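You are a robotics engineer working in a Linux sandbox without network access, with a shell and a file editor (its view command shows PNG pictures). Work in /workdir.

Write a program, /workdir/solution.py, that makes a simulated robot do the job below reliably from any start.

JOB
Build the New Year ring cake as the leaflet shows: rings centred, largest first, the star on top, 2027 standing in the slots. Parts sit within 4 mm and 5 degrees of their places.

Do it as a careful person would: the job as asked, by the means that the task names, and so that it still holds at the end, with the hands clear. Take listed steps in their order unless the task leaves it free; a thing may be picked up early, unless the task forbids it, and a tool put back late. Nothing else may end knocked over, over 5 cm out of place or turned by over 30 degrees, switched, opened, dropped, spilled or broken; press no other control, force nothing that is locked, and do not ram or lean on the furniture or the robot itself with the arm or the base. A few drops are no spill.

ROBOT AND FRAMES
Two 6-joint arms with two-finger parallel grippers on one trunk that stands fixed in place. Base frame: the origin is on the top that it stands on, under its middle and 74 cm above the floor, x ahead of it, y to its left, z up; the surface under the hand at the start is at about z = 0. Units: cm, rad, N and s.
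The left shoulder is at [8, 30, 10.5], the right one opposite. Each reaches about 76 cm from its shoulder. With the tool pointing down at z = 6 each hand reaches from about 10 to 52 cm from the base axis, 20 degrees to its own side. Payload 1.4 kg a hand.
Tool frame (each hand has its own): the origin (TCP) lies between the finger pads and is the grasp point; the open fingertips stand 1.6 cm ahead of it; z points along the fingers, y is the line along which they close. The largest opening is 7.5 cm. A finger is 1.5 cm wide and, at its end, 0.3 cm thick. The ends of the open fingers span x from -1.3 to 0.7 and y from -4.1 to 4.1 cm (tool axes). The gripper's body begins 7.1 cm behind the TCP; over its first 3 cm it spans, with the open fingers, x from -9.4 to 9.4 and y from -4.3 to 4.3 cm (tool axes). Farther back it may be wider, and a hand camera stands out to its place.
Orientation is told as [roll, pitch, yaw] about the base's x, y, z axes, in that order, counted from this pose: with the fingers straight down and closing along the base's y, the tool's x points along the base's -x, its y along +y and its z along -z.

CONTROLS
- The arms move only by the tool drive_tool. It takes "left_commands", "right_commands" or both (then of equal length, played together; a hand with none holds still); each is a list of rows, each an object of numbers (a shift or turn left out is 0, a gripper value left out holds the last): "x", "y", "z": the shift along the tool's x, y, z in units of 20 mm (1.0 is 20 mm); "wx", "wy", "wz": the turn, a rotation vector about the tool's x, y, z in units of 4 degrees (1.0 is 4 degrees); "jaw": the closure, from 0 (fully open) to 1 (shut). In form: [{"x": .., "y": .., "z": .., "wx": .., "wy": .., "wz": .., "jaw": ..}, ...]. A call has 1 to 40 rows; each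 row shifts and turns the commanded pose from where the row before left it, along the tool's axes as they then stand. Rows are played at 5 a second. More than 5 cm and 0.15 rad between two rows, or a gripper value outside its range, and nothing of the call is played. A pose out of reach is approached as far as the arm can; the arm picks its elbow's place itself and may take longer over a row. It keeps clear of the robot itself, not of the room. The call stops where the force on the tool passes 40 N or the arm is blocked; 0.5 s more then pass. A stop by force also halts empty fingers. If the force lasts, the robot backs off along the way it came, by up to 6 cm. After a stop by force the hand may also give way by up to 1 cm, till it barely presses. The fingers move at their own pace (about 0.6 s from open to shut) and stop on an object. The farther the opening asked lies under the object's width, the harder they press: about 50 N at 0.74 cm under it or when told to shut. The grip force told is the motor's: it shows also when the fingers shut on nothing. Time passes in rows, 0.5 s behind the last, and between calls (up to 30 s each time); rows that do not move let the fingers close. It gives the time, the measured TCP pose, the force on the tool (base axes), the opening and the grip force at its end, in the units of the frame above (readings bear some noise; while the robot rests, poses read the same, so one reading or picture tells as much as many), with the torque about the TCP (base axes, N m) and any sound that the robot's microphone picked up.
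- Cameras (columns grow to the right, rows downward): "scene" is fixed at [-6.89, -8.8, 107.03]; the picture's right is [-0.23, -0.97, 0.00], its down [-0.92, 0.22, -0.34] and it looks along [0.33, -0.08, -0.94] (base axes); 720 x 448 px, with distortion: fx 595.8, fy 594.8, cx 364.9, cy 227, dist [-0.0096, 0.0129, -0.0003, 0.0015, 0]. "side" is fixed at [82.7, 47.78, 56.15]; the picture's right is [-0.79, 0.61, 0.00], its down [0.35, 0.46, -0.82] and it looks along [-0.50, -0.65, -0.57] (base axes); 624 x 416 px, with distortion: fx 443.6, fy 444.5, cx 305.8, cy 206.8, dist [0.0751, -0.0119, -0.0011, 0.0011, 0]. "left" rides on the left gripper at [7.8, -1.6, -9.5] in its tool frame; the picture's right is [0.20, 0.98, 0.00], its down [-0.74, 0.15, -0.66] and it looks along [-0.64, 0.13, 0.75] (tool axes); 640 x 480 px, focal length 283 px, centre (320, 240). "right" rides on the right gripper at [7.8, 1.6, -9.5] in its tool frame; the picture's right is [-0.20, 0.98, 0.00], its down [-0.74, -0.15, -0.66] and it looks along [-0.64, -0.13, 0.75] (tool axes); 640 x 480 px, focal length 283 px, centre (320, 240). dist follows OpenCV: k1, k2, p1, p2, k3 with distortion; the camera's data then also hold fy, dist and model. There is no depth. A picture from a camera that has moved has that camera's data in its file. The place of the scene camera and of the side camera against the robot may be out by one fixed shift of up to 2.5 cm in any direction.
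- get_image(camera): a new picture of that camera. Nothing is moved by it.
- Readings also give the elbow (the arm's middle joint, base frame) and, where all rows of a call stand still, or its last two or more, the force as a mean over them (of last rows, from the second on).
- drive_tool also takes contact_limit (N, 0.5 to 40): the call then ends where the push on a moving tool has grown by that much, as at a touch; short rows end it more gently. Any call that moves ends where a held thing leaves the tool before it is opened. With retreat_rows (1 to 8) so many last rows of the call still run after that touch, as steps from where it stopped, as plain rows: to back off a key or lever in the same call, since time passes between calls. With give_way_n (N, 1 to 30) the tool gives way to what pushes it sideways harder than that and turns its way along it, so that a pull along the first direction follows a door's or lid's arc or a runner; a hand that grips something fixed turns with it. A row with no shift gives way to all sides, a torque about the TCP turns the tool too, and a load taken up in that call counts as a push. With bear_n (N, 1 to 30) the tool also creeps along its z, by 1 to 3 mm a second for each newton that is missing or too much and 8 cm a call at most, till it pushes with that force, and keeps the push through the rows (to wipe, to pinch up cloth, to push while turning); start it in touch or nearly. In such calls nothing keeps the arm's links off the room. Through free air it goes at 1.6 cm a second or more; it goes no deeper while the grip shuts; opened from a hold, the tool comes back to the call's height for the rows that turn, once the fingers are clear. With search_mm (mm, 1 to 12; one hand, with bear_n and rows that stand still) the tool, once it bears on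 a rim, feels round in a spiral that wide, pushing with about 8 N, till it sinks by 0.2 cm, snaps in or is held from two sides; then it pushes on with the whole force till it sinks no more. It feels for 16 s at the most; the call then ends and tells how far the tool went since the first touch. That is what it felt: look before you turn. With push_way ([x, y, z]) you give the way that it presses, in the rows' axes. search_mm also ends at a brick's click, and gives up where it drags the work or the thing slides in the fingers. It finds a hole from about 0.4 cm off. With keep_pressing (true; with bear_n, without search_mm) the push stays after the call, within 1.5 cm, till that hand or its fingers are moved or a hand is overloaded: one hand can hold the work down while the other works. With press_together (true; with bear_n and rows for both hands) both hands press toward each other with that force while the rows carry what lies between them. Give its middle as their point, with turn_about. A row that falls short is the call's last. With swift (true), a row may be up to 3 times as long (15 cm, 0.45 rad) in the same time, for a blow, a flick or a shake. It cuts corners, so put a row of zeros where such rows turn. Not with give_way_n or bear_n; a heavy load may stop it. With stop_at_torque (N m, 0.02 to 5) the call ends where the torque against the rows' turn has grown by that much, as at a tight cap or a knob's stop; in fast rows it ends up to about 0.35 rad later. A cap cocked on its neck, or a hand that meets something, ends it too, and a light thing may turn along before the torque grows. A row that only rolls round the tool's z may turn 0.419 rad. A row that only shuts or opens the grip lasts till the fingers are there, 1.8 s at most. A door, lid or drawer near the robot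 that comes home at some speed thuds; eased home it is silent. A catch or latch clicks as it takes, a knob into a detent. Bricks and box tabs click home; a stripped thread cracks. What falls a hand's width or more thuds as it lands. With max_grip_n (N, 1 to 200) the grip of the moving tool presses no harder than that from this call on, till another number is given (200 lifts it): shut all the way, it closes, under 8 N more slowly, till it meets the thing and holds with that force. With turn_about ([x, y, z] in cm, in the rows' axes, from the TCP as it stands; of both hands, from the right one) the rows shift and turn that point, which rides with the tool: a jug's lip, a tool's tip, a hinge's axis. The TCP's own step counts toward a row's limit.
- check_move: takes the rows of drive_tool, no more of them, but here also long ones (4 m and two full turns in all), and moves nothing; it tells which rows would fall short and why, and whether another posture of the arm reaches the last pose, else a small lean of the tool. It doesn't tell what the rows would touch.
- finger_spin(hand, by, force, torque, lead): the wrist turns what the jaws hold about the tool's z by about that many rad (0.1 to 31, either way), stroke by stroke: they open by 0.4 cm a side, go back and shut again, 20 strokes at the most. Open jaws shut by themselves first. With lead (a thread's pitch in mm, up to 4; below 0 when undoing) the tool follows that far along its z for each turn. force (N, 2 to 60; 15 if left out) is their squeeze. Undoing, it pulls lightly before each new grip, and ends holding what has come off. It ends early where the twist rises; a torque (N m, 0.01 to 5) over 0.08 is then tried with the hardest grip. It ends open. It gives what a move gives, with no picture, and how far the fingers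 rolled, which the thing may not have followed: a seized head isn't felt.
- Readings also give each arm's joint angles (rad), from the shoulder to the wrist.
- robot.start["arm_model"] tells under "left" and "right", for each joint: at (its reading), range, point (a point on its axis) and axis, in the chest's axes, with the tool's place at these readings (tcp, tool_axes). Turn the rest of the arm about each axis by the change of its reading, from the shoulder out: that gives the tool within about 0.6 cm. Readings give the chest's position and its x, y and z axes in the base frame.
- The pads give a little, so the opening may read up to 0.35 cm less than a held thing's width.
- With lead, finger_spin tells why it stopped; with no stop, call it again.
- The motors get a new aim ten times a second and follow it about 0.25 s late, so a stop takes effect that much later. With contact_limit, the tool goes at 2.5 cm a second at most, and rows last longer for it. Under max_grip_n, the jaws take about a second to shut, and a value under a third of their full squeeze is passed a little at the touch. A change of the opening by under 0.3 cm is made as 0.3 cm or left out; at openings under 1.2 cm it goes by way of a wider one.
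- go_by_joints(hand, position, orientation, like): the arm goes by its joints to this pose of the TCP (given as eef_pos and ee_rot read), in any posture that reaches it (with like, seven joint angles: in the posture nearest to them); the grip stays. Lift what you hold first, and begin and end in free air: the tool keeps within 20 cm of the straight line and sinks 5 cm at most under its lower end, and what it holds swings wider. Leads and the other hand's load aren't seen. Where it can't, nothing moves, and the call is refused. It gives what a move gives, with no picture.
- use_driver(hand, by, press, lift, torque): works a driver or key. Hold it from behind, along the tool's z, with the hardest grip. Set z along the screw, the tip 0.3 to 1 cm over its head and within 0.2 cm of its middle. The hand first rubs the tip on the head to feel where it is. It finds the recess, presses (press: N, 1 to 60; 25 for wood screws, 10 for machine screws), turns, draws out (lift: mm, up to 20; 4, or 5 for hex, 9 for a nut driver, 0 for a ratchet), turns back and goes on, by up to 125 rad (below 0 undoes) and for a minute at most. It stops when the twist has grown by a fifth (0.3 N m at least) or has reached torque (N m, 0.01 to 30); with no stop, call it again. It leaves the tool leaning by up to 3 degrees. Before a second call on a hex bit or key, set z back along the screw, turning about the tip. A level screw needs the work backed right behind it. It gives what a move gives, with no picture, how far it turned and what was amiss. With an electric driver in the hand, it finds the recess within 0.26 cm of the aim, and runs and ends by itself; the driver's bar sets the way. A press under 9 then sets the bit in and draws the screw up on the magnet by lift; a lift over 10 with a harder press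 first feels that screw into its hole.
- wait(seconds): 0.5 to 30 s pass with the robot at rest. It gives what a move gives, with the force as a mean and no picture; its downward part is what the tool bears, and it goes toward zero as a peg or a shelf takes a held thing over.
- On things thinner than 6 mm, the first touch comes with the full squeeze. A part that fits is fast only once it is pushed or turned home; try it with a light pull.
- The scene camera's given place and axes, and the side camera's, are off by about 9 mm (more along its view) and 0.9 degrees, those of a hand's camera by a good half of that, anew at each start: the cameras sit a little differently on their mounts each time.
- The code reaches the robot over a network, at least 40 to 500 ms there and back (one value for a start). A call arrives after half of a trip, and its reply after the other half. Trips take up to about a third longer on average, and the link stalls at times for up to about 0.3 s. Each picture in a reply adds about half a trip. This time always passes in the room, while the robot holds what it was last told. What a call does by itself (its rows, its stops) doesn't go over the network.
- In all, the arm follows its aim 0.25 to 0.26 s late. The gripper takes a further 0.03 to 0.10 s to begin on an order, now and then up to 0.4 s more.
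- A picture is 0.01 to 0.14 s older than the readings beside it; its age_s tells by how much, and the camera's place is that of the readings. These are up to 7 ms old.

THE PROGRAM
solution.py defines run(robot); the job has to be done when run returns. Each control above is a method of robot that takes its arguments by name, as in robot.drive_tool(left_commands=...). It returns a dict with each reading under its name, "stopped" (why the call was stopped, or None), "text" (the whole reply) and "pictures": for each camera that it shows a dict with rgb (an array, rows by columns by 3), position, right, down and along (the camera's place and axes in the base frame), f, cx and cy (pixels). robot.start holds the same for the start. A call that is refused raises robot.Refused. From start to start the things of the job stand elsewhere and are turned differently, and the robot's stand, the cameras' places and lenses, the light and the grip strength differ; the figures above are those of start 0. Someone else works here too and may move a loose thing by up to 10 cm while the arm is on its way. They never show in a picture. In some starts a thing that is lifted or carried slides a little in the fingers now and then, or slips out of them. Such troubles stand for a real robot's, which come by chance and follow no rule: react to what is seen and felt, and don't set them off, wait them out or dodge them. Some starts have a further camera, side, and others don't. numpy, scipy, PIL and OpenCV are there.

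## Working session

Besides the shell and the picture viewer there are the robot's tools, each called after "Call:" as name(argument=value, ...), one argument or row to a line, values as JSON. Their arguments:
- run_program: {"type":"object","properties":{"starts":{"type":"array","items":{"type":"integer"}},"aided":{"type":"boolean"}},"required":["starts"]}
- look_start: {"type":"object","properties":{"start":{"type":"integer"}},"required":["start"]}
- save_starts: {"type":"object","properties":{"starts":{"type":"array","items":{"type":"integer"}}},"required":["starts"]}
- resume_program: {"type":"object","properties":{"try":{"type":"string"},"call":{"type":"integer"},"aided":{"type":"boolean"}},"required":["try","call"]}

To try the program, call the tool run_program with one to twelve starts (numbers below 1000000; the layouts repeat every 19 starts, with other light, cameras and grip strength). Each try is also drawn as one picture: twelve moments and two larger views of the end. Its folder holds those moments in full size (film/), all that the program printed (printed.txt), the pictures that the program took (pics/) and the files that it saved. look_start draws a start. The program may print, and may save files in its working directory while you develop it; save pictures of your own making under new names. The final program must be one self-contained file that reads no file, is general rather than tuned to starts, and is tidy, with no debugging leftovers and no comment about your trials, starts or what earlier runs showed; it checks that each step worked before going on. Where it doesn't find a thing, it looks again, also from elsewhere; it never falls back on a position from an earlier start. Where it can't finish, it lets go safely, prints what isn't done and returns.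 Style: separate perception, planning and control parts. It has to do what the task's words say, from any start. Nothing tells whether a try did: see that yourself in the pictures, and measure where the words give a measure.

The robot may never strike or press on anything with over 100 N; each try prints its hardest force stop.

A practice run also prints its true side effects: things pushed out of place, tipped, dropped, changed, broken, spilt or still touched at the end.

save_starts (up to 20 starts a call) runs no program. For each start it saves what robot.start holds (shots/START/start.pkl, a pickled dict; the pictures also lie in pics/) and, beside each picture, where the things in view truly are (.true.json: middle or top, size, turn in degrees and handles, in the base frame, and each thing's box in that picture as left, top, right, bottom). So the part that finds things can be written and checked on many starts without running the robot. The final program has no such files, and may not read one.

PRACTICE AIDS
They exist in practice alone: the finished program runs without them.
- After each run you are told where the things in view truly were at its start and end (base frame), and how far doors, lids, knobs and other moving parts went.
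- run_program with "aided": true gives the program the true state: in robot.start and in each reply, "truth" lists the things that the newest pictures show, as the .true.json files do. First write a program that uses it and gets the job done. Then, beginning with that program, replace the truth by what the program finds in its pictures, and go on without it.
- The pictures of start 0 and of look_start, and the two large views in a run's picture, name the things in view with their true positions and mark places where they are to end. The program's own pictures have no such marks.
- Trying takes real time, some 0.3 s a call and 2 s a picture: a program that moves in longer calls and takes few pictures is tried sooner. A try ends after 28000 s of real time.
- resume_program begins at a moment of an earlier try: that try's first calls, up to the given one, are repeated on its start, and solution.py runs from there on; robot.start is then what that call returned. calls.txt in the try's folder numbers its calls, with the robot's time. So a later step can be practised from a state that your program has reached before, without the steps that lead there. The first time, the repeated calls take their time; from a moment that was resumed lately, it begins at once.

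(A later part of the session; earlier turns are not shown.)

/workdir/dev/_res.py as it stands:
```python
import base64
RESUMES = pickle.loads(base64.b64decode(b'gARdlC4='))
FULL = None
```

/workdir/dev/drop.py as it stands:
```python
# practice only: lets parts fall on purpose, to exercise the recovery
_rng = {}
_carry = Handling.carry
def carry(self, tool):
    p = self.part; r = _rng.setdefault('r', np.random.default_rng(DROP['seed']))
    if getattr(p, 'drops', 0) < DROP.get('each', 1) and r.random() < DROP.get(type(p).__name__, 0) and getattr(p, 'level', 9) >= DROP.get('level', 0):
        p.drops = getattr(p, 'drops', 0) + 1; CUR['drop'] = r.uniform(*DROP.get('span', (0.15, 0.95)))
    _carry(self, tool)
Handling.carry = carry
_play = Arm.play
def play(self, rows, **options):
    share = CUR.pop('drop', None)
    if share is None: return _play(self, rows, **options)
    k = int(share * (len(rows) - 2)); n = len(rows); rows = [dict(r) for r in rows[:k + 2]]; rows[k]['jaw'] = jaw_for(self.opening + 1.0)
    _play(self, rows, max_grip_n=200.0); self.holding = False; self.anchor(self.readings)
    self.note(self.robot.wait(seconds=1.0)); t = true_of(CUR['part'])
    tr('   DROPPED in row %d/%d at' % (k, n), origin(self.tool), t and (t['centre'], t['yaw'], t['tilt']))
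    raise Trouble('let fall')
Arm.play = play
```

```bash
cd /workdir; wc -l src/*.py; cat dev/build.sh dev/tr.sh dev/resume.sh; ls
```

```text
   133 src/10_geometry.py
   169 src/20_arm_model.py
   273 src/30_parts.py
   331 src/40_view.py
   133 src/42_board.py
    96 src/44_ring.py
   134 src/46_solid.py
   282 src/48_parts_seen.py
   466 src/60_plan.py
   196 src/70_arm.py
   353 src/75_handling.py
   297 src/80_builder.py
  2863 total
#!/bin/bash
# build.sh [extra.py]
cd /workdir; cat src/[0-9]*.py > dev/lib.py; cat dev/lib.py $@ > solution.py; python3 -m py_compile solution.py
#!/bin/bash
# tr.sh RUN FROM TO [pattern to leave out]
awk -v a=${2:-0} -v b=${3:-9999} '$1>=a && $1<=b' /workdir/runs/$1*/trace.txt | grep -vE "${4:-rest 0.6|-- state}" | tr -s ' ' | cut -c1-165
#!/bin/bash
# resume.sh "RUN STATE [DROPDICT]" ...   (extra: env FULL=dropdict for unresumed runs)
cd /workdir; python3 - "$@" <<'PY'
import pickle,sys,base64,os
out=[]
for a in sys.argv[1:]:
    run,k,*drop=a.split(None,2)
    S=pickle.load(open(f'/workdir/runs/{run}/states.pkl','rb'));s=S[int(k)]
    for p,q in zip(s['parts'],S[1]['parts'] if len(S)>1 else s['parts']):
        if 'home' not in p and p['moves']: p['home']=q['pose']
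    s['drop']=drop[0] if drop else None
    print(run,'call',s['call'],'time',s['time']);out.append(s)
open('/workdir/dev/_res.py','w').write('import base64\nRESUMES = pickle.loads(base64.b64decode(%r))\nFULL = %r\n'%(base64.b64encode(pickle.dumps(out)),os.environ.get('FULL')))
PY
dev/build.sh dev/h.py dev/_res.py dev/drop.py
__pycache__
dev
pics
runs
shots
solution.py
src
start0
v
```

```bash
cd /workdir; cat src/80_builder.py
```

```text
# ======================================================================================
# Control: looking for things
# ======================================================================================


TIME_ALLOWED = 2480.0


class Scout:
    """Finds the board and the parts: roughly from afar, then exactly with a hand's camera."""

    LOOKOUT = np.array([0.0, -0.05, 1.5, 1.45, np.pi / 2, 0.0])

    def __init__(self, robot, arms, table):
        self.robot, self.arms, self.table = robot, arms, table
        self.first_overview = []
        self.corrections = {camera: np.eye(4) for camera in ("scene", "side")
                            if camera in robot.start["pictures"]}

    def mind_the_time(self):
        if max(arm.time for arm in self.arms) > TIME_ALLOWED:
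            raise Defeat("the time is up")

    def park(self, but=None):
        for arm in self.arms:
            if arm is not but and length(arm.joints - arm.parked) > 0.3:
                arm.go(arm.parked, self.table.room())

    def overviews(self):
        """Views of the whole table: by the fixed cameras, then by the raised hands."""
        for camera, correction in self.corrections.items():
            self.park()
            picture = self.robot.get_image(camera=camera)["pictures"][camera]
            yield camera, fixed_view(picture, correction)
        for arm in self.arms:
            self.park(but=arm)
            arm.go(self.LOOKOUT, self.table.room())
            yield arm.side, arm.look()

    def find_board(self):
        for camera, view in itertools.chain(self.overviews(), self.overviews()):
            if (seen := find_board(view)) is not None:
                return camera, view, seen
        raise Defeat("the board is nowhere to be seen")

    def survey(self):
        table = self.table
        camera, view, seen = self.find_board()
        table.board = levelled(seen, 0.0)
        view = view.moved(table.board @ inverse(seen))
        if camera in self.corrections:
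            self.corrections[camera] = table.board @ inverse(seen)
        spots = spots_about(origin(table.board) + TRAY_TOP * UP, 60.0, 0.35)
        for ring in table.rings:
            scores = spot_ring(view, ring, spots)
            if scores.max() > 0.88:
                ring.pose = shift(*spots[scores > scores.max() - 0.02].mean(0))
                ring.lost = False
        table.map_ground()
        self.first_overview = [(camera, view)]
        distances = [length(origin(arm.foot) - origin(table.board)) for arm in self.arms]
        for arm, distance in zip(self.arms, distances):
            arm.handicap = min((distance - min(distances)) / 10, 2.0)

    def take_stock(self):
        """While the board is bare: calibrates the arms, and finds the parts and their trays."""
        table = self.table
        for arm in sorted(self.arms, key=lambda arm: -arm.handicap):
            if not arm.calibration.sightings:
                self.park(but=arm)
                arm.calibrate(table)
        for part in table.parts:
            if part.lost:
                self.find(part, self.first_overview)
        table.map_ground()
        for rings in table.batches():
            _, view = self.look_at(np.mean([origin(ring.pose) for ring in rings], 0), [], self.arms)
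            yaw = measure_heading(view, rings, yaw_of(table.board) - np.pi / 2) if view else 0.0
            for ring in rings:
                ring.pose = upright(*origin(ring.pose), yaw)
        zero, seven = table.figures[YEAR.index("0")], table.figures[YEAR.index("7")]
        if zero.pose[:3, 0] @ seven.pose[:3, 0] < 0:
            zero.pose = zero.pose @ turn("z", np.pi)
        table.map_trays()

    def hints(self, part, views):
        """Places where the part may be, the likeliest first."""
        table = self.table
        if part.pose is not None:
            yield origin(part.pose)
        spots = spots_about(WORKPLACE + TRAY_TOP * UP, REACH, 0.4)
        astray = np.maximum(outside(region_around(table.ground), spots), 0)
        spots, astray = spots[astray < 20], astray[astray < 20]
        for _, view in itertools.chain(views, self.overviews()):
            if isinstance(part, Ring):
                scores = spot_ring(view, part, spots)
            else:
                view = view.moved()
                for other in table.known():
                    hide_part(view, other, other.pose, 4)
                scores = spot_solids(view, spots)
            yield from peaks(spots, scores - 0.015 * astray, 1 if isinstance(part, Ring) else 3)

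    def find(self, part, views=()):
        """Looks for a lost part till it turns up, or another that may be lying on it."""
        for spot in self.hints(part, views):
            eyes, arms = [], self.arms
            while len(eyes) < 3:
                arm, view = self.look_at(spot, eyes, arms)
                if view is None:
                    break
                eyes, arms = [*eyes, view.eye], [arm]
                if len(eyes) > 1:
                    self.examine(spot, arm.views[-4:])
                if not part.lost or part.pose is not None and self.table.in_doubt:
                    part.searches = 0
                    return
        part.searches += 1
        raise (Trouble if part.searches < 2 else Defeat)(f"{part.name} is nowhere to be seen")

    def look_at(self, target, eyes, arms, front=None):
        """The arm that can look at the target best, and its view; None if it is out of reach."""
        self.mind_the_time()
        room = self.table.room()
        (cost, joints), arm = min(((plan_view(arm, target, eyes, room, front), arm)
                                   for arm in arms), key=lambda plan: plan[0][0])
        if not np.isfinite(cost):
            return arm, None
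        self.park(but=arm)
        arm.go(joints, room)
        arm.views.append(arm.look())
        return arm, arm.views[-1]

    def examine(self, spot, views):
        """Takes note of all the lost parts that the views show near the spot."""
        table = self.table
        for view, part in itertools.product(views, table.known()):
            if not isinstance(part, Ring):
                hide_part(view, part, part.pose)
        kinds = {part.name: part for part in table.parts if part.lost}.values()
        views, taken = [view.among(table.known()) for view in views], []
        for kind, pose in recognise(views, kinds, table.search_spots(spot, 11.0)):
            part = next((part for part in table.parts if part.lost and part.name == kind.name), None)
            if part and not any(part.clashes(pose, other) for other in taken):
                part.pose, part.lost = straightened(pose), False
                taken.append(part)
                table.in_doubt |= table.over_board(pose)

    def inspect(self):
        """Measures anew all that is on the board; from more sides if any is not as it was."""
        table, views, eyes = self.table, [], []
        parts, stack = table.left_on_board(), table.stack()
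        middle, top = (origin(table.rings[level].goal(table.board))
                       for level in (len(stack) // 2, len(stack) * 4 // 5))
        slots = apply(table.board, (SLOT_AHEAD + 2, 0.0, 5.0)), UP - table.board[:3, 0]
        poses = {}
        for target, front in [slots if table.toppings() else (middle, None), (top, None)] * 2:
            if (view := self.look_at(target, eyes, self.arms, front)[1]) is None:
                continue
            eyes.append(view.eye)
            if (error := board_error(view, table.board, stack, table.toppings())) is not None:
                views.append(view.moved(inverse(error)))
            if len(views) > 1:
                poses = {part: measure_in_views([view.among(table.others(part)) for view in views],
                                                part, 0.6) for part in parts}
                if all(pose is not None and length(origin(pose) - origin(part.pose)) < 0.25
                       for part, pose in poses.items()):
                    break
        table.in_doubt = False
        if not views:
            return self.follow_board()
        for part, pose in poses.items():
            part.lost, part.pose = pose is None, part.pose if pose is None else pose
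        for part in poses:
            part.lost &= not any(tilt_of(other.pose) < 0.06 for other in table.above(part))

    def follow_board(self):
        """Finds the board again, and takes it that what stood on it has gone along."""
        table = self.table
        seen = levelled(self.find_board()[2], 0.0)
        for part in table.on_board():
            part.pose = seen @ inverse(table.board) @ part.pose
        table.board = seen


# ======================================================================================
# Control: the job
# ======================================================================================


class Builder:
    MOVES_PER_PART = 12
    TROUBLES = 25

    def __init__(self, robot):
        self.robot = robot
        self.arms = [Arm(robot, "right"), Arm(robot, "left")]
        self.table = Table([arm.foot for arm in self.arms])
        self.scout = Scout(robot, self.arms, self.table)
        self.figures = []
        self.inspected = False

    def build(self):
        for arm in self.arms:
            arm.wake()
        self.scout.survey()
        for _ in range(self.TROUBLES):
            try:
                while self.step():
                    self.scout.mind_the_time()
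                return
            except (Trouble, self.robot.Refused) as trouble:
                print(f"Trouble: {trouble}")
        raise Defeat("too much has gone wrong")

    def step(self):
        """Does the next thing that the job needs; tells whether there was any."""
        table = self.table
        if table.in_doubt:
            self.scout.inspect()
            self.inspected = True
        elif not table.trays:
            self.scout.take_stock()
        elif lost := [part for part in table.parts if part.lost]:
            self.scout.find(lost[0])
        elif (part := self.next_part()) is not None:
            self.advance(part)
        else:
            table.in_doubt = not self.inspected
            return table.in_doubt
        return True

    def in_place(self, part):
        """Whether the part is near enough to its place; the aim is closer while it lies free."""
        if part.lost or self.table.board is None:
            return False
        aside, up, turned_by = part.offset(self.table.board)
        load = len(self.table.above(part))
        limit = 0.37 + 0.01 * load if load or part.nudges > 1 else part.aim
        return aside < limit and up < 0.4 and turned_by < 0.07

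    def next_part(self):
        """The first part, in the leaflet's order, that is not in its place."""
        table = self.table
        for part in [*table.rings, table.star]:
            if not self.in_place(part):
                return part
        if not self.figures:
            for figure, slot in plan_figures(self.arms, table):
                figure.slot = slot
                self.figures.append(figure)
        return next((figure for figure in self.figures if not self.in_place(figure)), None)

    def advance(self, part):
        """Takes one step toward putting the part in its place."""
        table = self.table
        first = table.next_to_move(part)
        plan = plan_move(self.arms, table, first, aside=first is not part)
        if not np.isfinite(plan.cost):
            raise Defeat(f"{first.name} is out of reach")
        self.scout.park(but=plan.arm)
        first.moves += 1
        if first.moves > self.MOVES_PER_PART:
            raise Defeat(f"{first.name} does not get to its place")
        first.nudges += length(origin(plan.goal) - origin(first.pose)) < NUDGE
        for arm in self.arms:
            arm.views.clear()
        self.inspected = False
        handling = handling_for(first)(table, first, plan)
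        pick = handling.pick
        try:
            handling.run()
        except (Trouble, self.robot.Refused):
            first.failed_picks.append(pick)
            table.in_doubt |= table.over_board(first.pose) and bool(table.stack())
            raise

    def finish(self):
        """Lets go, takes the hands away and tells what is not done."""
        try:
            for arm in self.arms:
                if arm.holding:
                    arm.release(FULL_OPENING)
            self.scout.park()
        except (Trouble, self.robot.Refused) as trouble:
            print(f"The arms could not be parked: {trouble}")
        left = [part.name for part in self.table.parts if not self.in_place(part)]
        print(f"Not in place: {', '.join(left)}." if left else "The cake is built.")


def run(robot):
    builder = Builder(robot)
    try:
        builder.build()
    except (Defeat, Trouble, robot.Refused) as defeat:
        print(f"Giving up: {defeat}")
    builder.finish()
```

```bash
cd /workdir; cat src/75_handling.py src/70_arm.py
```

```text
# ======================================================================================
# Control: moving one part
# ======================================================================================


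class Handling:
    """One transfer of a part, in which the hand's camera checks each step.

    start and goal are where this camera has the part and its seat, so its own error cancels.
    A part that is seated already and can slide is only pushed into place.
    """

    slides = True

    def __init__(self, table, part, plan):
        self.table, self.part, self.plan = table, part, plan
        self.arm, self.grip = plan.arm, plan.grip
        self.start, self.goal = part.pose, plan.goal
        self.room = table.room(part)
        self.held = Held(part, plan.grip, plan.grasp, plan.grasp)
        self.error = np.eye(4)
        self.lifted = self.board_seen = False
        self.crowded = isinstance(part, Ring) and on_a_ring(part.pose)
        way = origin(self.goal) - origin(self.start)
        self.seated = (self.slides and length(way) < NUDGE and abs(way[2]) < 0.5
                       and tilt_of(self.start) < 0.1)

    @property
    def pick(self):
        return self.start @ self.plan.stance @ self.plan.grasp

    @property
    def held_pose(self):
        return self.arm.tool @ inverse(self.held.grasp)

    def run(self):
        self.approach()
        try:
            self.descend()
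            self.take()
            self.move()
        except Trouble:
            if self.lifted and self.gripping():
                self.set_aside()
            raise
        finally:
            self.let_go()
        self.sight(0.5)
        if self.table.over_board(self.goal) and not self.board_seen:
            self.table.in_doubt = True

    def board_error(self, view, pose):
        """What takes the board to where the view has it, with the part at this pose on it."""
        table = self.table
        hiding = (dict(table.toppings()) | {self.part: pose}).items()
        if table.over_board(pose):
            if (error := board_error(view, table.board, table.stack(), hiding)) is not None:
                self.error, self.board_seen = error, True
        return self.error

    def refined(self, view, pose):
        return pose

    def sight(self, doubt):
        """Measures the part where it rests."""
        part, view = self.part, self.arm.look()
        among = view.among(self.table.others(part))
        fit = measure_resting(among, part, self.start, doubt)
        if not fit.sound:
            fit = measure_resting(among, part, self.start, 2 * doubt, 0.05)
        part.lost = not fit.sound
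        if part.lost:
            raise Trouble(f"{part.name} is not where it was")
        step = to_step(inverse(self.start) @ fit.pose)
        error = self.board_error(view, fit.pose)
        part.pose = self.refined(view.moved(inverse(error)),
                                 straightened(inverse(error) @ fit.pose))
        self.start = straightened(error @ part.pose)
        part.lost = length(step[:3]) > 2.5 or length(step[3:]) > 0.25
        if part.lost:
            raise Trouble(f"{part.name} has moved")

    def approach(self):
        arm, part, opening = self.arm, self.part, self.grip.opening
        stand = standing_back(arm, lifted(self.pick, part.lift), self.room, opening)
        arm.go(arm.solve(stand), self.table.room(), opening)
        self.sight(1.5)
        arm.line(lifted(self.pick, part.lift))
        arm.settle(lifted(self.pick, part.lift), 0.15)
        self.sight(0.4)

    def descend(self):
        arm = self.arm
        arm.line(lifted(self.pick, 0.35), learn=False)
        arm.settle(lifted(self.pick, 0.35), 0.12, 2)
        arm.lower(self.pick)
        if arm.tool[2, 3] > self.pick[2, 3] + 0.25:
            arm.lower(self.pick)
        if arm.tool[2, 3] > self.pick[2, 3] + 0.55:
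            raise Trouble(f"the fingers did not get down beside {self.part.name}")
        if self.crowded:
            arm.settle(self.pick)

    def take(self):
        """Closes the fingers; where the hold is shallow, once more from lower down."""
        for last_try in (False, True):
            self.close()
            reached = inverse(self.start @ self.plan.stance) @ self.arm.tool
            self.held = Held(self.part, self.grip, self.plan.grasp, reached)
            self.track()
            rise = self.held.values[2]
            if last_try or rise > -self.part.shallowest or self.crowded:
                return
            self.arm.release(self.grip.opening)
            self.arm.lower(lifted(self.arm.tool, max(rise, -0.6)))

    def pick_up(self):
        sunk = self.room.sunk(self.part.body(self.held_pose))
        self.arm.line(lifted(self.arm.tool, max(self.part.lift, sunk + 1.0)))

    def move(self):
        self.lifted = True
        if self.seated:
            self.track(self.plan.goal, may_jump=False)
            return self.align(self.plan.goal)
        if not self.table.over_board(self.start) and tilt_of(self.start) < 0.2:
            self.part.home = self.start
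        self.pick_up()
        self.track()
        self.deliver(self.plan.goal)

    def track(self, seat=None, may_jump=True):
        """Measures the part in the fingers, and the seat that it is to go to."""
        if not self.gripping():
            self.part.lost = True
            raise Trouble(f"{self.part.name} is not in the fingers")
        view = self.arm.look()
        self.held.update(view.among(self.table.others(self.part)), self.arm.tool, may_jump)
        if seat is not None and self.table.over_board(seat):
            seen = self.find_seat(view, seat)
            self.goal = levelled(seen, seen[2, 3])

    def find_seat(self, view, seat):
        return self.board_error(view, self.held_pose) @ seat

    def carry(self, tool):
        load = self.part.body(inverse(self.held.grasp))[::1 + len(self.part.spheres) // 16]
        joints = self.arm.solve(tool)
        if joint_margin(joints) < -0.2:
            raise Trouble(f"the {self.arm.side} arm cannot reach")
        self.error, self.board_seen = np.eye(4), False
        self.arm.travel(plan_route(self.arm, joints, self.room, self.grip.width, load), speed=2.5)

    def set_aside(self):
        """Puts the part down on a tray, to be taken anew."""
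        stops = self.table.stops(self.part)
        cost = (handling_cost(self.arm, self.part, stops, self.grip, self.room,
                              self.held.grasp[None])[0]
                + 0.03 * length(origin(stops) - origin(self.held_pose)))
        if np.isfinite(cost).any():
            self.goal = stops[cost.argmin()]
            self.arm.line(lifted(self.arm.tool, 1.5))
            self.deliver(self.goal)

    def let_go(self):
        arm, part = self.arm, self.part
        if self.lifted:
            part.lost = not self.gripping()
            pose = self.held_pose
            if part.lost or tilt_of(self.goal) < 0.1:
                pose = levelled(pose, TRAY_TOP if part.lost else self.goal[2, 3])
            self.start = part.pose = pose
        opening = min(max(self.grip.width + self.spare_opening, arm.opening), FULL_OPENING)
        arm.release(opening)
        above = lifted(arm.tool, part.lift)
        arm.line(above)
        arm.line(standing_back(arm, above, self.room, opening), speed=3.0)


class RingHandling(Handling):
    """Lays a ring down. A fingertip on the soft ring below would pull that out of shape and
    place, so the ring is let go from where the fingertips are still clear of it."""

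    spare_opening = 1.0
    TIP_CLEARANCE = 0.4

    def refined(self, view, pose):
        """Measures a stacked ring again at its known height, and checks the one below."""
        table, height = self.table, self.table.stack_height(pose)
        if height is None:
            return pose
        ray = origin(pose) - view.eye
        guess = levelled(shift(*ray * (height - pose[2, 3]) / ray[2]) @ pose, height)
        fit = measure_stacked(view, self.part, guess, 0.2)
        self.part.pose = fit.pose if fit.sound else guess
        for below in [ring for ring in table.stack() if ring.pose[2, 3] < height - 0.7][-1:]:
            fit = measure_stacked(view.among([self.part]), below, below.pose, 0.5)
            moved, aside = (length((origin(fit.pose) - origin(other))[:2])
                            for other in (below.pose, below.goal(table.board)))
            table.in_doubt |= fit.share < 0.4 or moved > 0.22 or aside > 0.33
        return self.part.pose

    def close(self):
        """Presses briefly, so that the pads bed in, and then holds lightly."""
        arm, ring = self.arm, self.part
        least = 0.76 * self.grip.width
        arm.grip(0.0, ring.squeeze)
        if arm.opening > least:
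            arm.play([{}], max_grip_n=2.5)
        if arm.opening < least:
            ring.pose = ring.pose @ turn("z", np.pi / len(ring.sides))
            raise Trouble(f"{ring.name} gives too much in the fingers")
        if arm.opening > self.grip.width + 0.25:
            raise Trouble(f"the fingers have closed on more than {ring.name}")

    def gripping(self):
        return self.arm.holding and self.arm.opening > 0.55 * self.grip.width

    def pick_up(self):
        arm, ring, grasp = self.arm, self.part, self.held.flat_grasp
        if ring.swing:
            poses = ring.swung(arm.tool @ inverse(grasp), np.arange(1, 7) / 6, self.held.squash)
            arm.travel(arm.solve(poses @ grasp), speed=2.0)
        super().pick_up()

    def landing(self, shares):
        """The ring's poses as it is swung down, with its far side on the wall below."""
        ring, squash = self.part, self.held.squash
        beyond = ring.middle + 0.2 - ring.far_side(squash)
        beyond *= bool(ring.swing and on_a_ring(self.goal))
        return ring.swung(self.goal @ shift(y=beyond), shares, squash)

    @property
    def hover(self):
        """The height above its seat at which the ring is let go."""
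        return max(self.TIP_CLEARANCE - fingertip_height(self.held.flat_grasp, self.arm.opening),
                   0.1 if self.part.swing else 0.2)

    def deliver(self, seat):
        arm, held = self.arm, self.held
        self.carry(lifted(self.landing(1.0) @ held.grasp, 2.0))
        self.track(seat)
        if self.part.swing:
            shares = np.linspace(1, 0, 7)
            tools = self.landing(shares) @ between(held.flat_grasp, held.grasp, shares)
            heights = 0.1 + (1 - shares) * self.hover
            arm.travel(arm.solve(lifted(tools, heights)), speed=1.5)
            self.track(seat)
        self.align(seat)

    def align(self, seat):
        """Brings the ring over its place, barely lifted."""
        def tool(higher=0.0):
            return lifted(self.goal @ self.held.flat_grasp, self.hover + higher)

        arm = self.arm
        arm.line(tool(0.15), learn=False)
        for _ in range(4):
            arm.settle(tool(), 0.08, 3)
            self.track(seat, may_jump=False)
            error = origin(tool()) - origin(arm.tool)
            if length(error[:2]) < 0.1 and abs(error[2]) < 0.15:
                break


class SolidHandling(Handling):
    """Stands a part in its seat, feeling about for that if need be, or sets it on a tray."""

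    slides = False
    spare_opening = 1.5
    PROBES = [(0, 0), (0, 0), (0.16, 0), (-0.16, 0), (0, 0.22), (0, -0.22), (0.3, 0), (-0.3, 0)]

    def close(self):
        self.arm.grip(self.grip.width - 0.4, self.part.squeeze)

    def gripping(self):
        return self.arm.holding and self.arm.grip_force > 1.0

    def check_room(self, tool):
        """Makes sure that the hand has room with the part as it has come to sit in it."""
        joints = self.arm.solve(tool)
        clearance, _ = room_for(self.arm, joints, self.room, self.grip.width)
        if joint_margin(joints) < -0.2 or min(clearance, own_clearance(self.arm, joints)) < -1.0:
            raise Trouble(f"{self.part.name} sits too far askew in the fingers")

    def deliver(self, seat):
        def tool(height):
            return lifted(self.goal @ shift(*probe) @ self.held.grasp, height)

        arm, hover, probe, rim = self.arm, self.part.seat_depth + 0.35, (0, 0), -np.inf
        self.check_room(tool(0.0))
        self.carry(tool(hover + 1.5))
        self.track(seat)
        self.check_room(tool(0.0))
        for probe in self.PROBES:
            arm.line(tool(hover), learn=False)
            for _ in range(3):
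                arm.settle(tool(hover), 0.05, 3)
                self.track(seat)
                if length((origin(tool(hover)) - origin(arm.tool))[:2]) < 0.07:
                    break
            if not self.table.over_board(seat):
                return arm.lower(tool(-0.8), 0.25)
            arm.lower(tool(-0.25))
            self.track(may_jump=False)
            height = self.held_pose[2, 3] - self.goal[2, 3]
            if height < max(0.22, rim - 0.45):
                return
            if height > self.part.seat_depth + 0.15:
                self.held.sink(arm.tool, height - self.part.seat_depth + 0.15)
            rim = max(rim, self.held_pose[2, 3] - self.goal[2, 3])
        raise Trouble(f"{self.part.name} does not go into its seat")


class StarHandling(SolidHandling):
    """Puts the star's peg into the top ring, wherever that is, and then centres the two."""

    slides = True

    def find_seat(self, view, seat):
        top, error = self.table.rings[-1], self.board_error(view, self.held_pose)
        if not self.seated:
            fit = measure_resting(view, top, error @ top.pose, 0.2, 0.005)
            if fit.share > 0.5 and fit.count > 25:
                hole = origin(fit.pose) + (RING_HEIGHT - PEG_LENGTH) * UP
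                return shift(*hole - origin(seat)) @ seat
        return error @ seat

    def deliver(self, seat):
        super().deliver(seat)
        if self.table.over_board(seat):
            self.seated = True
            self.track(seat, may_jump=False)
            self.align(seat)

    def align(self, seat):
        """Eases the star off the top ring and draws that along by the peg."""
        arm, height = self.arm, self.arm.tool[2, 3] + 0.25
        for count in range(4):
            error = to_step(inverse(self.goal) @ self.held_pose)
            if not self.board_seen or length(error[:2]) < 0.15 and abs(error[5]) < 0.04:
                break
            tool = self.goal @ self.held.grasp
            if not count:
                arm.line(lifted(arm.tool, 0.25), learn=False)
            arm.settle(lifted(tool, height - tool[2, 3]), 0.05, 3)
            self.track(seat, may_jump=False)


def handling_for(part):
    return {Ring: RingHandling, Star: StarHandling, Figure: SolidHandling}[type(part)]


# ======================================================================================
# Control: one arm
# ======================================================================================


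class Trouble(Exception):
    """A step did not go as it should."""


class Defeat(Exception):
    """The job cannot be finished."""


def steps_along(path):
    """The tool's steps from one posture to the next, along its own axes."""
    poses = forward(path)
    return to_step(inverse(poses[:-1]) @ poses[1:])


def jaw_for(opening):
    return float(np.clip(1 - opening / FULL_OPENING, 0, 1))


class Arm:
    """Moves one arm to true tool poses, leading each joint by what its friction takes."""

    FRICTION = np.array([0.005, 0.005, 0.011, 0.010, 0.010, 0.008])
    LOAD_FRICTION = np.array([0.0, 0.25, 0.0, 0.0, 0.0, 0.0])
    PRESLIDE = np.array([0.0032, 0.001, 0.0005, 0.0015, 0.003, 0.0015])

    def __init__(self, robot, side):
        self.robot = robot
        self.side = side
        self.foot = shift(*robot.start["arm_model"][side]["point"][0][:2])
        self.calibration = Calibration(self.foot, nominal_mount(side))
        self.friction = self.FRICTION
        self.handicap = 0.0
        self.views = []
        self.parked = np.array([2.15 if side == "left" else -2.15, 0.2, 1.3, 1.4, np.pi / 2, 0.0])
        self.holding = False
        self.note(robot.start)
        self.aim = self.readings

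    def note(self, reply):
        pose = shift(*reply[f"{self.side}_eef_pos"])
        pose[:3, :3] = Rotation.from_euler("xyz", reply[f"{self.side}_ee_rot"]).as_matrix()
        self.readings = backward(inverse(self.foot) @ pose @ FINGERS_DOWN)
        if np.isnan(self.readings).any():
            self.readings = np.delete(reply[f"{self.side}_joint angles"], 2)
        self.time = reply["time"]
        self.opening = reply[f"{self.side}_gripper_width"]
        self.grip_force = reply[f"{self.side}_grip_force"]
        if "left the tool" in (reply["stopped"] or ""):
            self.holding = False

    @property
    def tool(self):
        return self.calibration.tool(self.readings)

    @property
    def joints(self):
        return self.calibration.true_joints(self.readings)

    def solve(self, tools):
        return backward(inverse(self.calibration.base()) @ tools)

    def anchor(self, readings):
        """Gives the arm an absolute aim, from which later rows count."""
        pose = self.foot @ forward(readings) @ FINGERS_DOWN
        angles = Rotation.from_matrix(pose[:3, :3]).as_euler("xyz")
        self.note(self.robot.go_by_joints(hand=self.side, position=origin(pose).tolist(),
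                                          orientation=angles.tolist()))
        self.aim = readings

    def play(self, rows, **options):
        for first in range(0, len(rows), 40):
            reply = self.robot.drive_tool(**{f"{self.side}_commands": rows[first:first + 40]},
                                          **options)
            self.note(reply)
            if reply["stopped"]:
                self.aim = self.readings
                raise Trouble(f"the {self.side} arm was stopped: {reply['stopped']}")

    def load_factor(self, readings):
        return 1 + self.LOAD_FRICTION * np.abs(gravity_torques(readings))

    def follow(self, path, opening=None):
        """Runs through true joint angles, one row for each."""
        if np.isnan(path).any():
            raise Trouble(f"the {self.side} arm cannot reach")
        wanted = self.calibration.readings(np.asarray(path))
        steps = np.diff([self.readings, *wanted], axis=0)
        lead, aims = self.aim - self.readings, [self.aim]
        for readings, step, band in zip(wanted, steps, self.friction * self.load_factor(wanted)):
            stuck = np.abs(readings - self.readings) < 0.025
            full = np.sign(step) * np.maximum(band, stuck * np.sign(step) * lead)
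            lead = full + (lead - full) * np.exp(-np.abs(step) / self.PRESLIDE)
            aims.append(np.clip(readings + lead, JOINT_LOW, JOINT_HIGH))
        counts = 1 + (extent(steps_along(aims)) / 4.4).astype(int)
        moves = steps_along(np.vstack([aims[0]] + [np.linspace(a, b, count + 1)[1:] for a, b, count
                                                   in zip(aims, aims[1:], counts)]))
        moves /= np.repeat([2.0, np.radians(4)], 3)
        rows = [dict(zip(("x", "y", "z", "wx", "wy", "wz"), move.tolist())) for move in moves]
        if opening is not None:
            rows[0]["jaw"] = jaw_for(opening)
        self.play(rows)
        self.aim = aims[-1]
        return steps[-3:].sum(0)

    def travel(self, corners, opening=None, speed=3.0, learn=True):
        """Goes through postures on straight lines in joint space, easing in and out."""
        corners = np.array([self.joints, *corners])
        if joint_margin(corners[1:]).min() < -0.2:
            raise Trouble(f"the {self.side} arm cannot reach")
        dense = np.vstack([np.linspace(a, b, 20, endpoint=False)
                           for a, b in zip(corners, corners[1:])] + [corners[-1:]])
        way = np.r_[0, np.cumsum(extent(steps_along(dense)))]
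        count = int(np.ceil(way[-1] / speed)) + 3
        pace = np.minimum(1, np.minimum((np.arange(count) + 1) / 2,
                                        0.14 * (count - np.arange(count)) ** 1.5))
        marks = np.cumsum(pace) / pace.sum() * way[-1]
        path = np.stack([np.interp(marks, way, column) for column in dense.T], -1)
        last = self.follow(path, opening)
        if learn:
            met = np.sign(last) * (self.aim - self.readings) / self.load_factor(self.readings)
            met = np.clip(met, 0.4 * self.FRICTION, 2.0 * self.FRICTION)
            self.friction = self.friction + 0.15 * (met - self.friction) * (np.abs(last) > 0.015)

    def line(self, tool, opening=None, speed=1.5, learn=True):
        """Goes straight to a tool pose."""
        corners = self.solve(between(self.tool, tool, np.linspace(0, 1, 5)[1:]))
        self.travel(corners, opening, speed, learn)

    def settle(self, tool, tolerance=0.08, tries=4):
        """Works the joints to where the tool is within tolerance (cm) of the pose."""
        for _ in range(tries):
            error = to_step(inverse(tool) @ self.tool)
            if length(error[:3]) < tolerance and length(error[3:]) < 0.015:
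                break
            now, goal = self.joints, self.solve(tool)
            goal = np.where(np.abs(goal - now) > 0.0008, goal, now)
            self.follow([(now + goal) / 2, goal])

    def lower(self, tool, step=0.35):
        """Lets the tool down to a pose step by step, or till something bears it."""
        while (left := self.tool[2, 3] - tool[2, 3]) > 0.1:
            wanted = min(step, left)
            self.follow(self.solve(lifted(tool, left - wanted * np.array([0.5, 1.0]))))
            if left - (self.tool[2, 3] - tool[2, 3]) < 0.4 * wanted:
                break

    def go(self, joints, room, opening=FULL_OPENING):
        """Goes round all that is in the way, with an empty hand."""
        route = plan_route(self, joints, room, max(opening, self.opening))
        self.travel(route, opening, speed=3.7)
        if np.abs(self.aim - self.readings).max() > 0.035:
            try:
                self.anchor(self.calibration.readings(joints))
            except self.robot.Refused:
                self.anchor(self.readings)

    def grip(self, opening, force):
        self.holding = True
        self.play([{"jaw": jaw_for(opening)}], max_grip_n=force)

    def release(self, opening):
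        self.holding = False
        self.play([{"jaw": jaw_for(opening)}], max_grip_n=200.0)

    def picture(self):
        return self.robot.get_image(camera=self.side)["pictures"][self.side]

    def look(self):
        view = View(self.picture(), self.calibration.camera(self.readings))
        view.hide_hand(self.tool, self.opening)
        return view

    def wake(self):
        self.anchor(raised(self, self.joints, 16.0))
        self.travel([raised(self, self.joints, 24.0), self.parked], FULL_OPENING, speed=3.7)

    def calibrate(self, table):
        """Looks at the board from many postures, and learns from that where the hand is.
        An arm that does not see enough of it is left out of the work."""
        room, shots = table.room(), []
        for count in (9, 14):
            for posture in plan_calibration(self, table.board, room, count)[len(shots):]:
                self.go(posture, room)
                shots.append((self.readings, self.picture()))
            calibration = fit_calibration(self.foot, self.side, shots, self.opening, table.board)
            if calibration is not None:
                self.calibration = calibration
                return
        self.handicap = np.inf
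```

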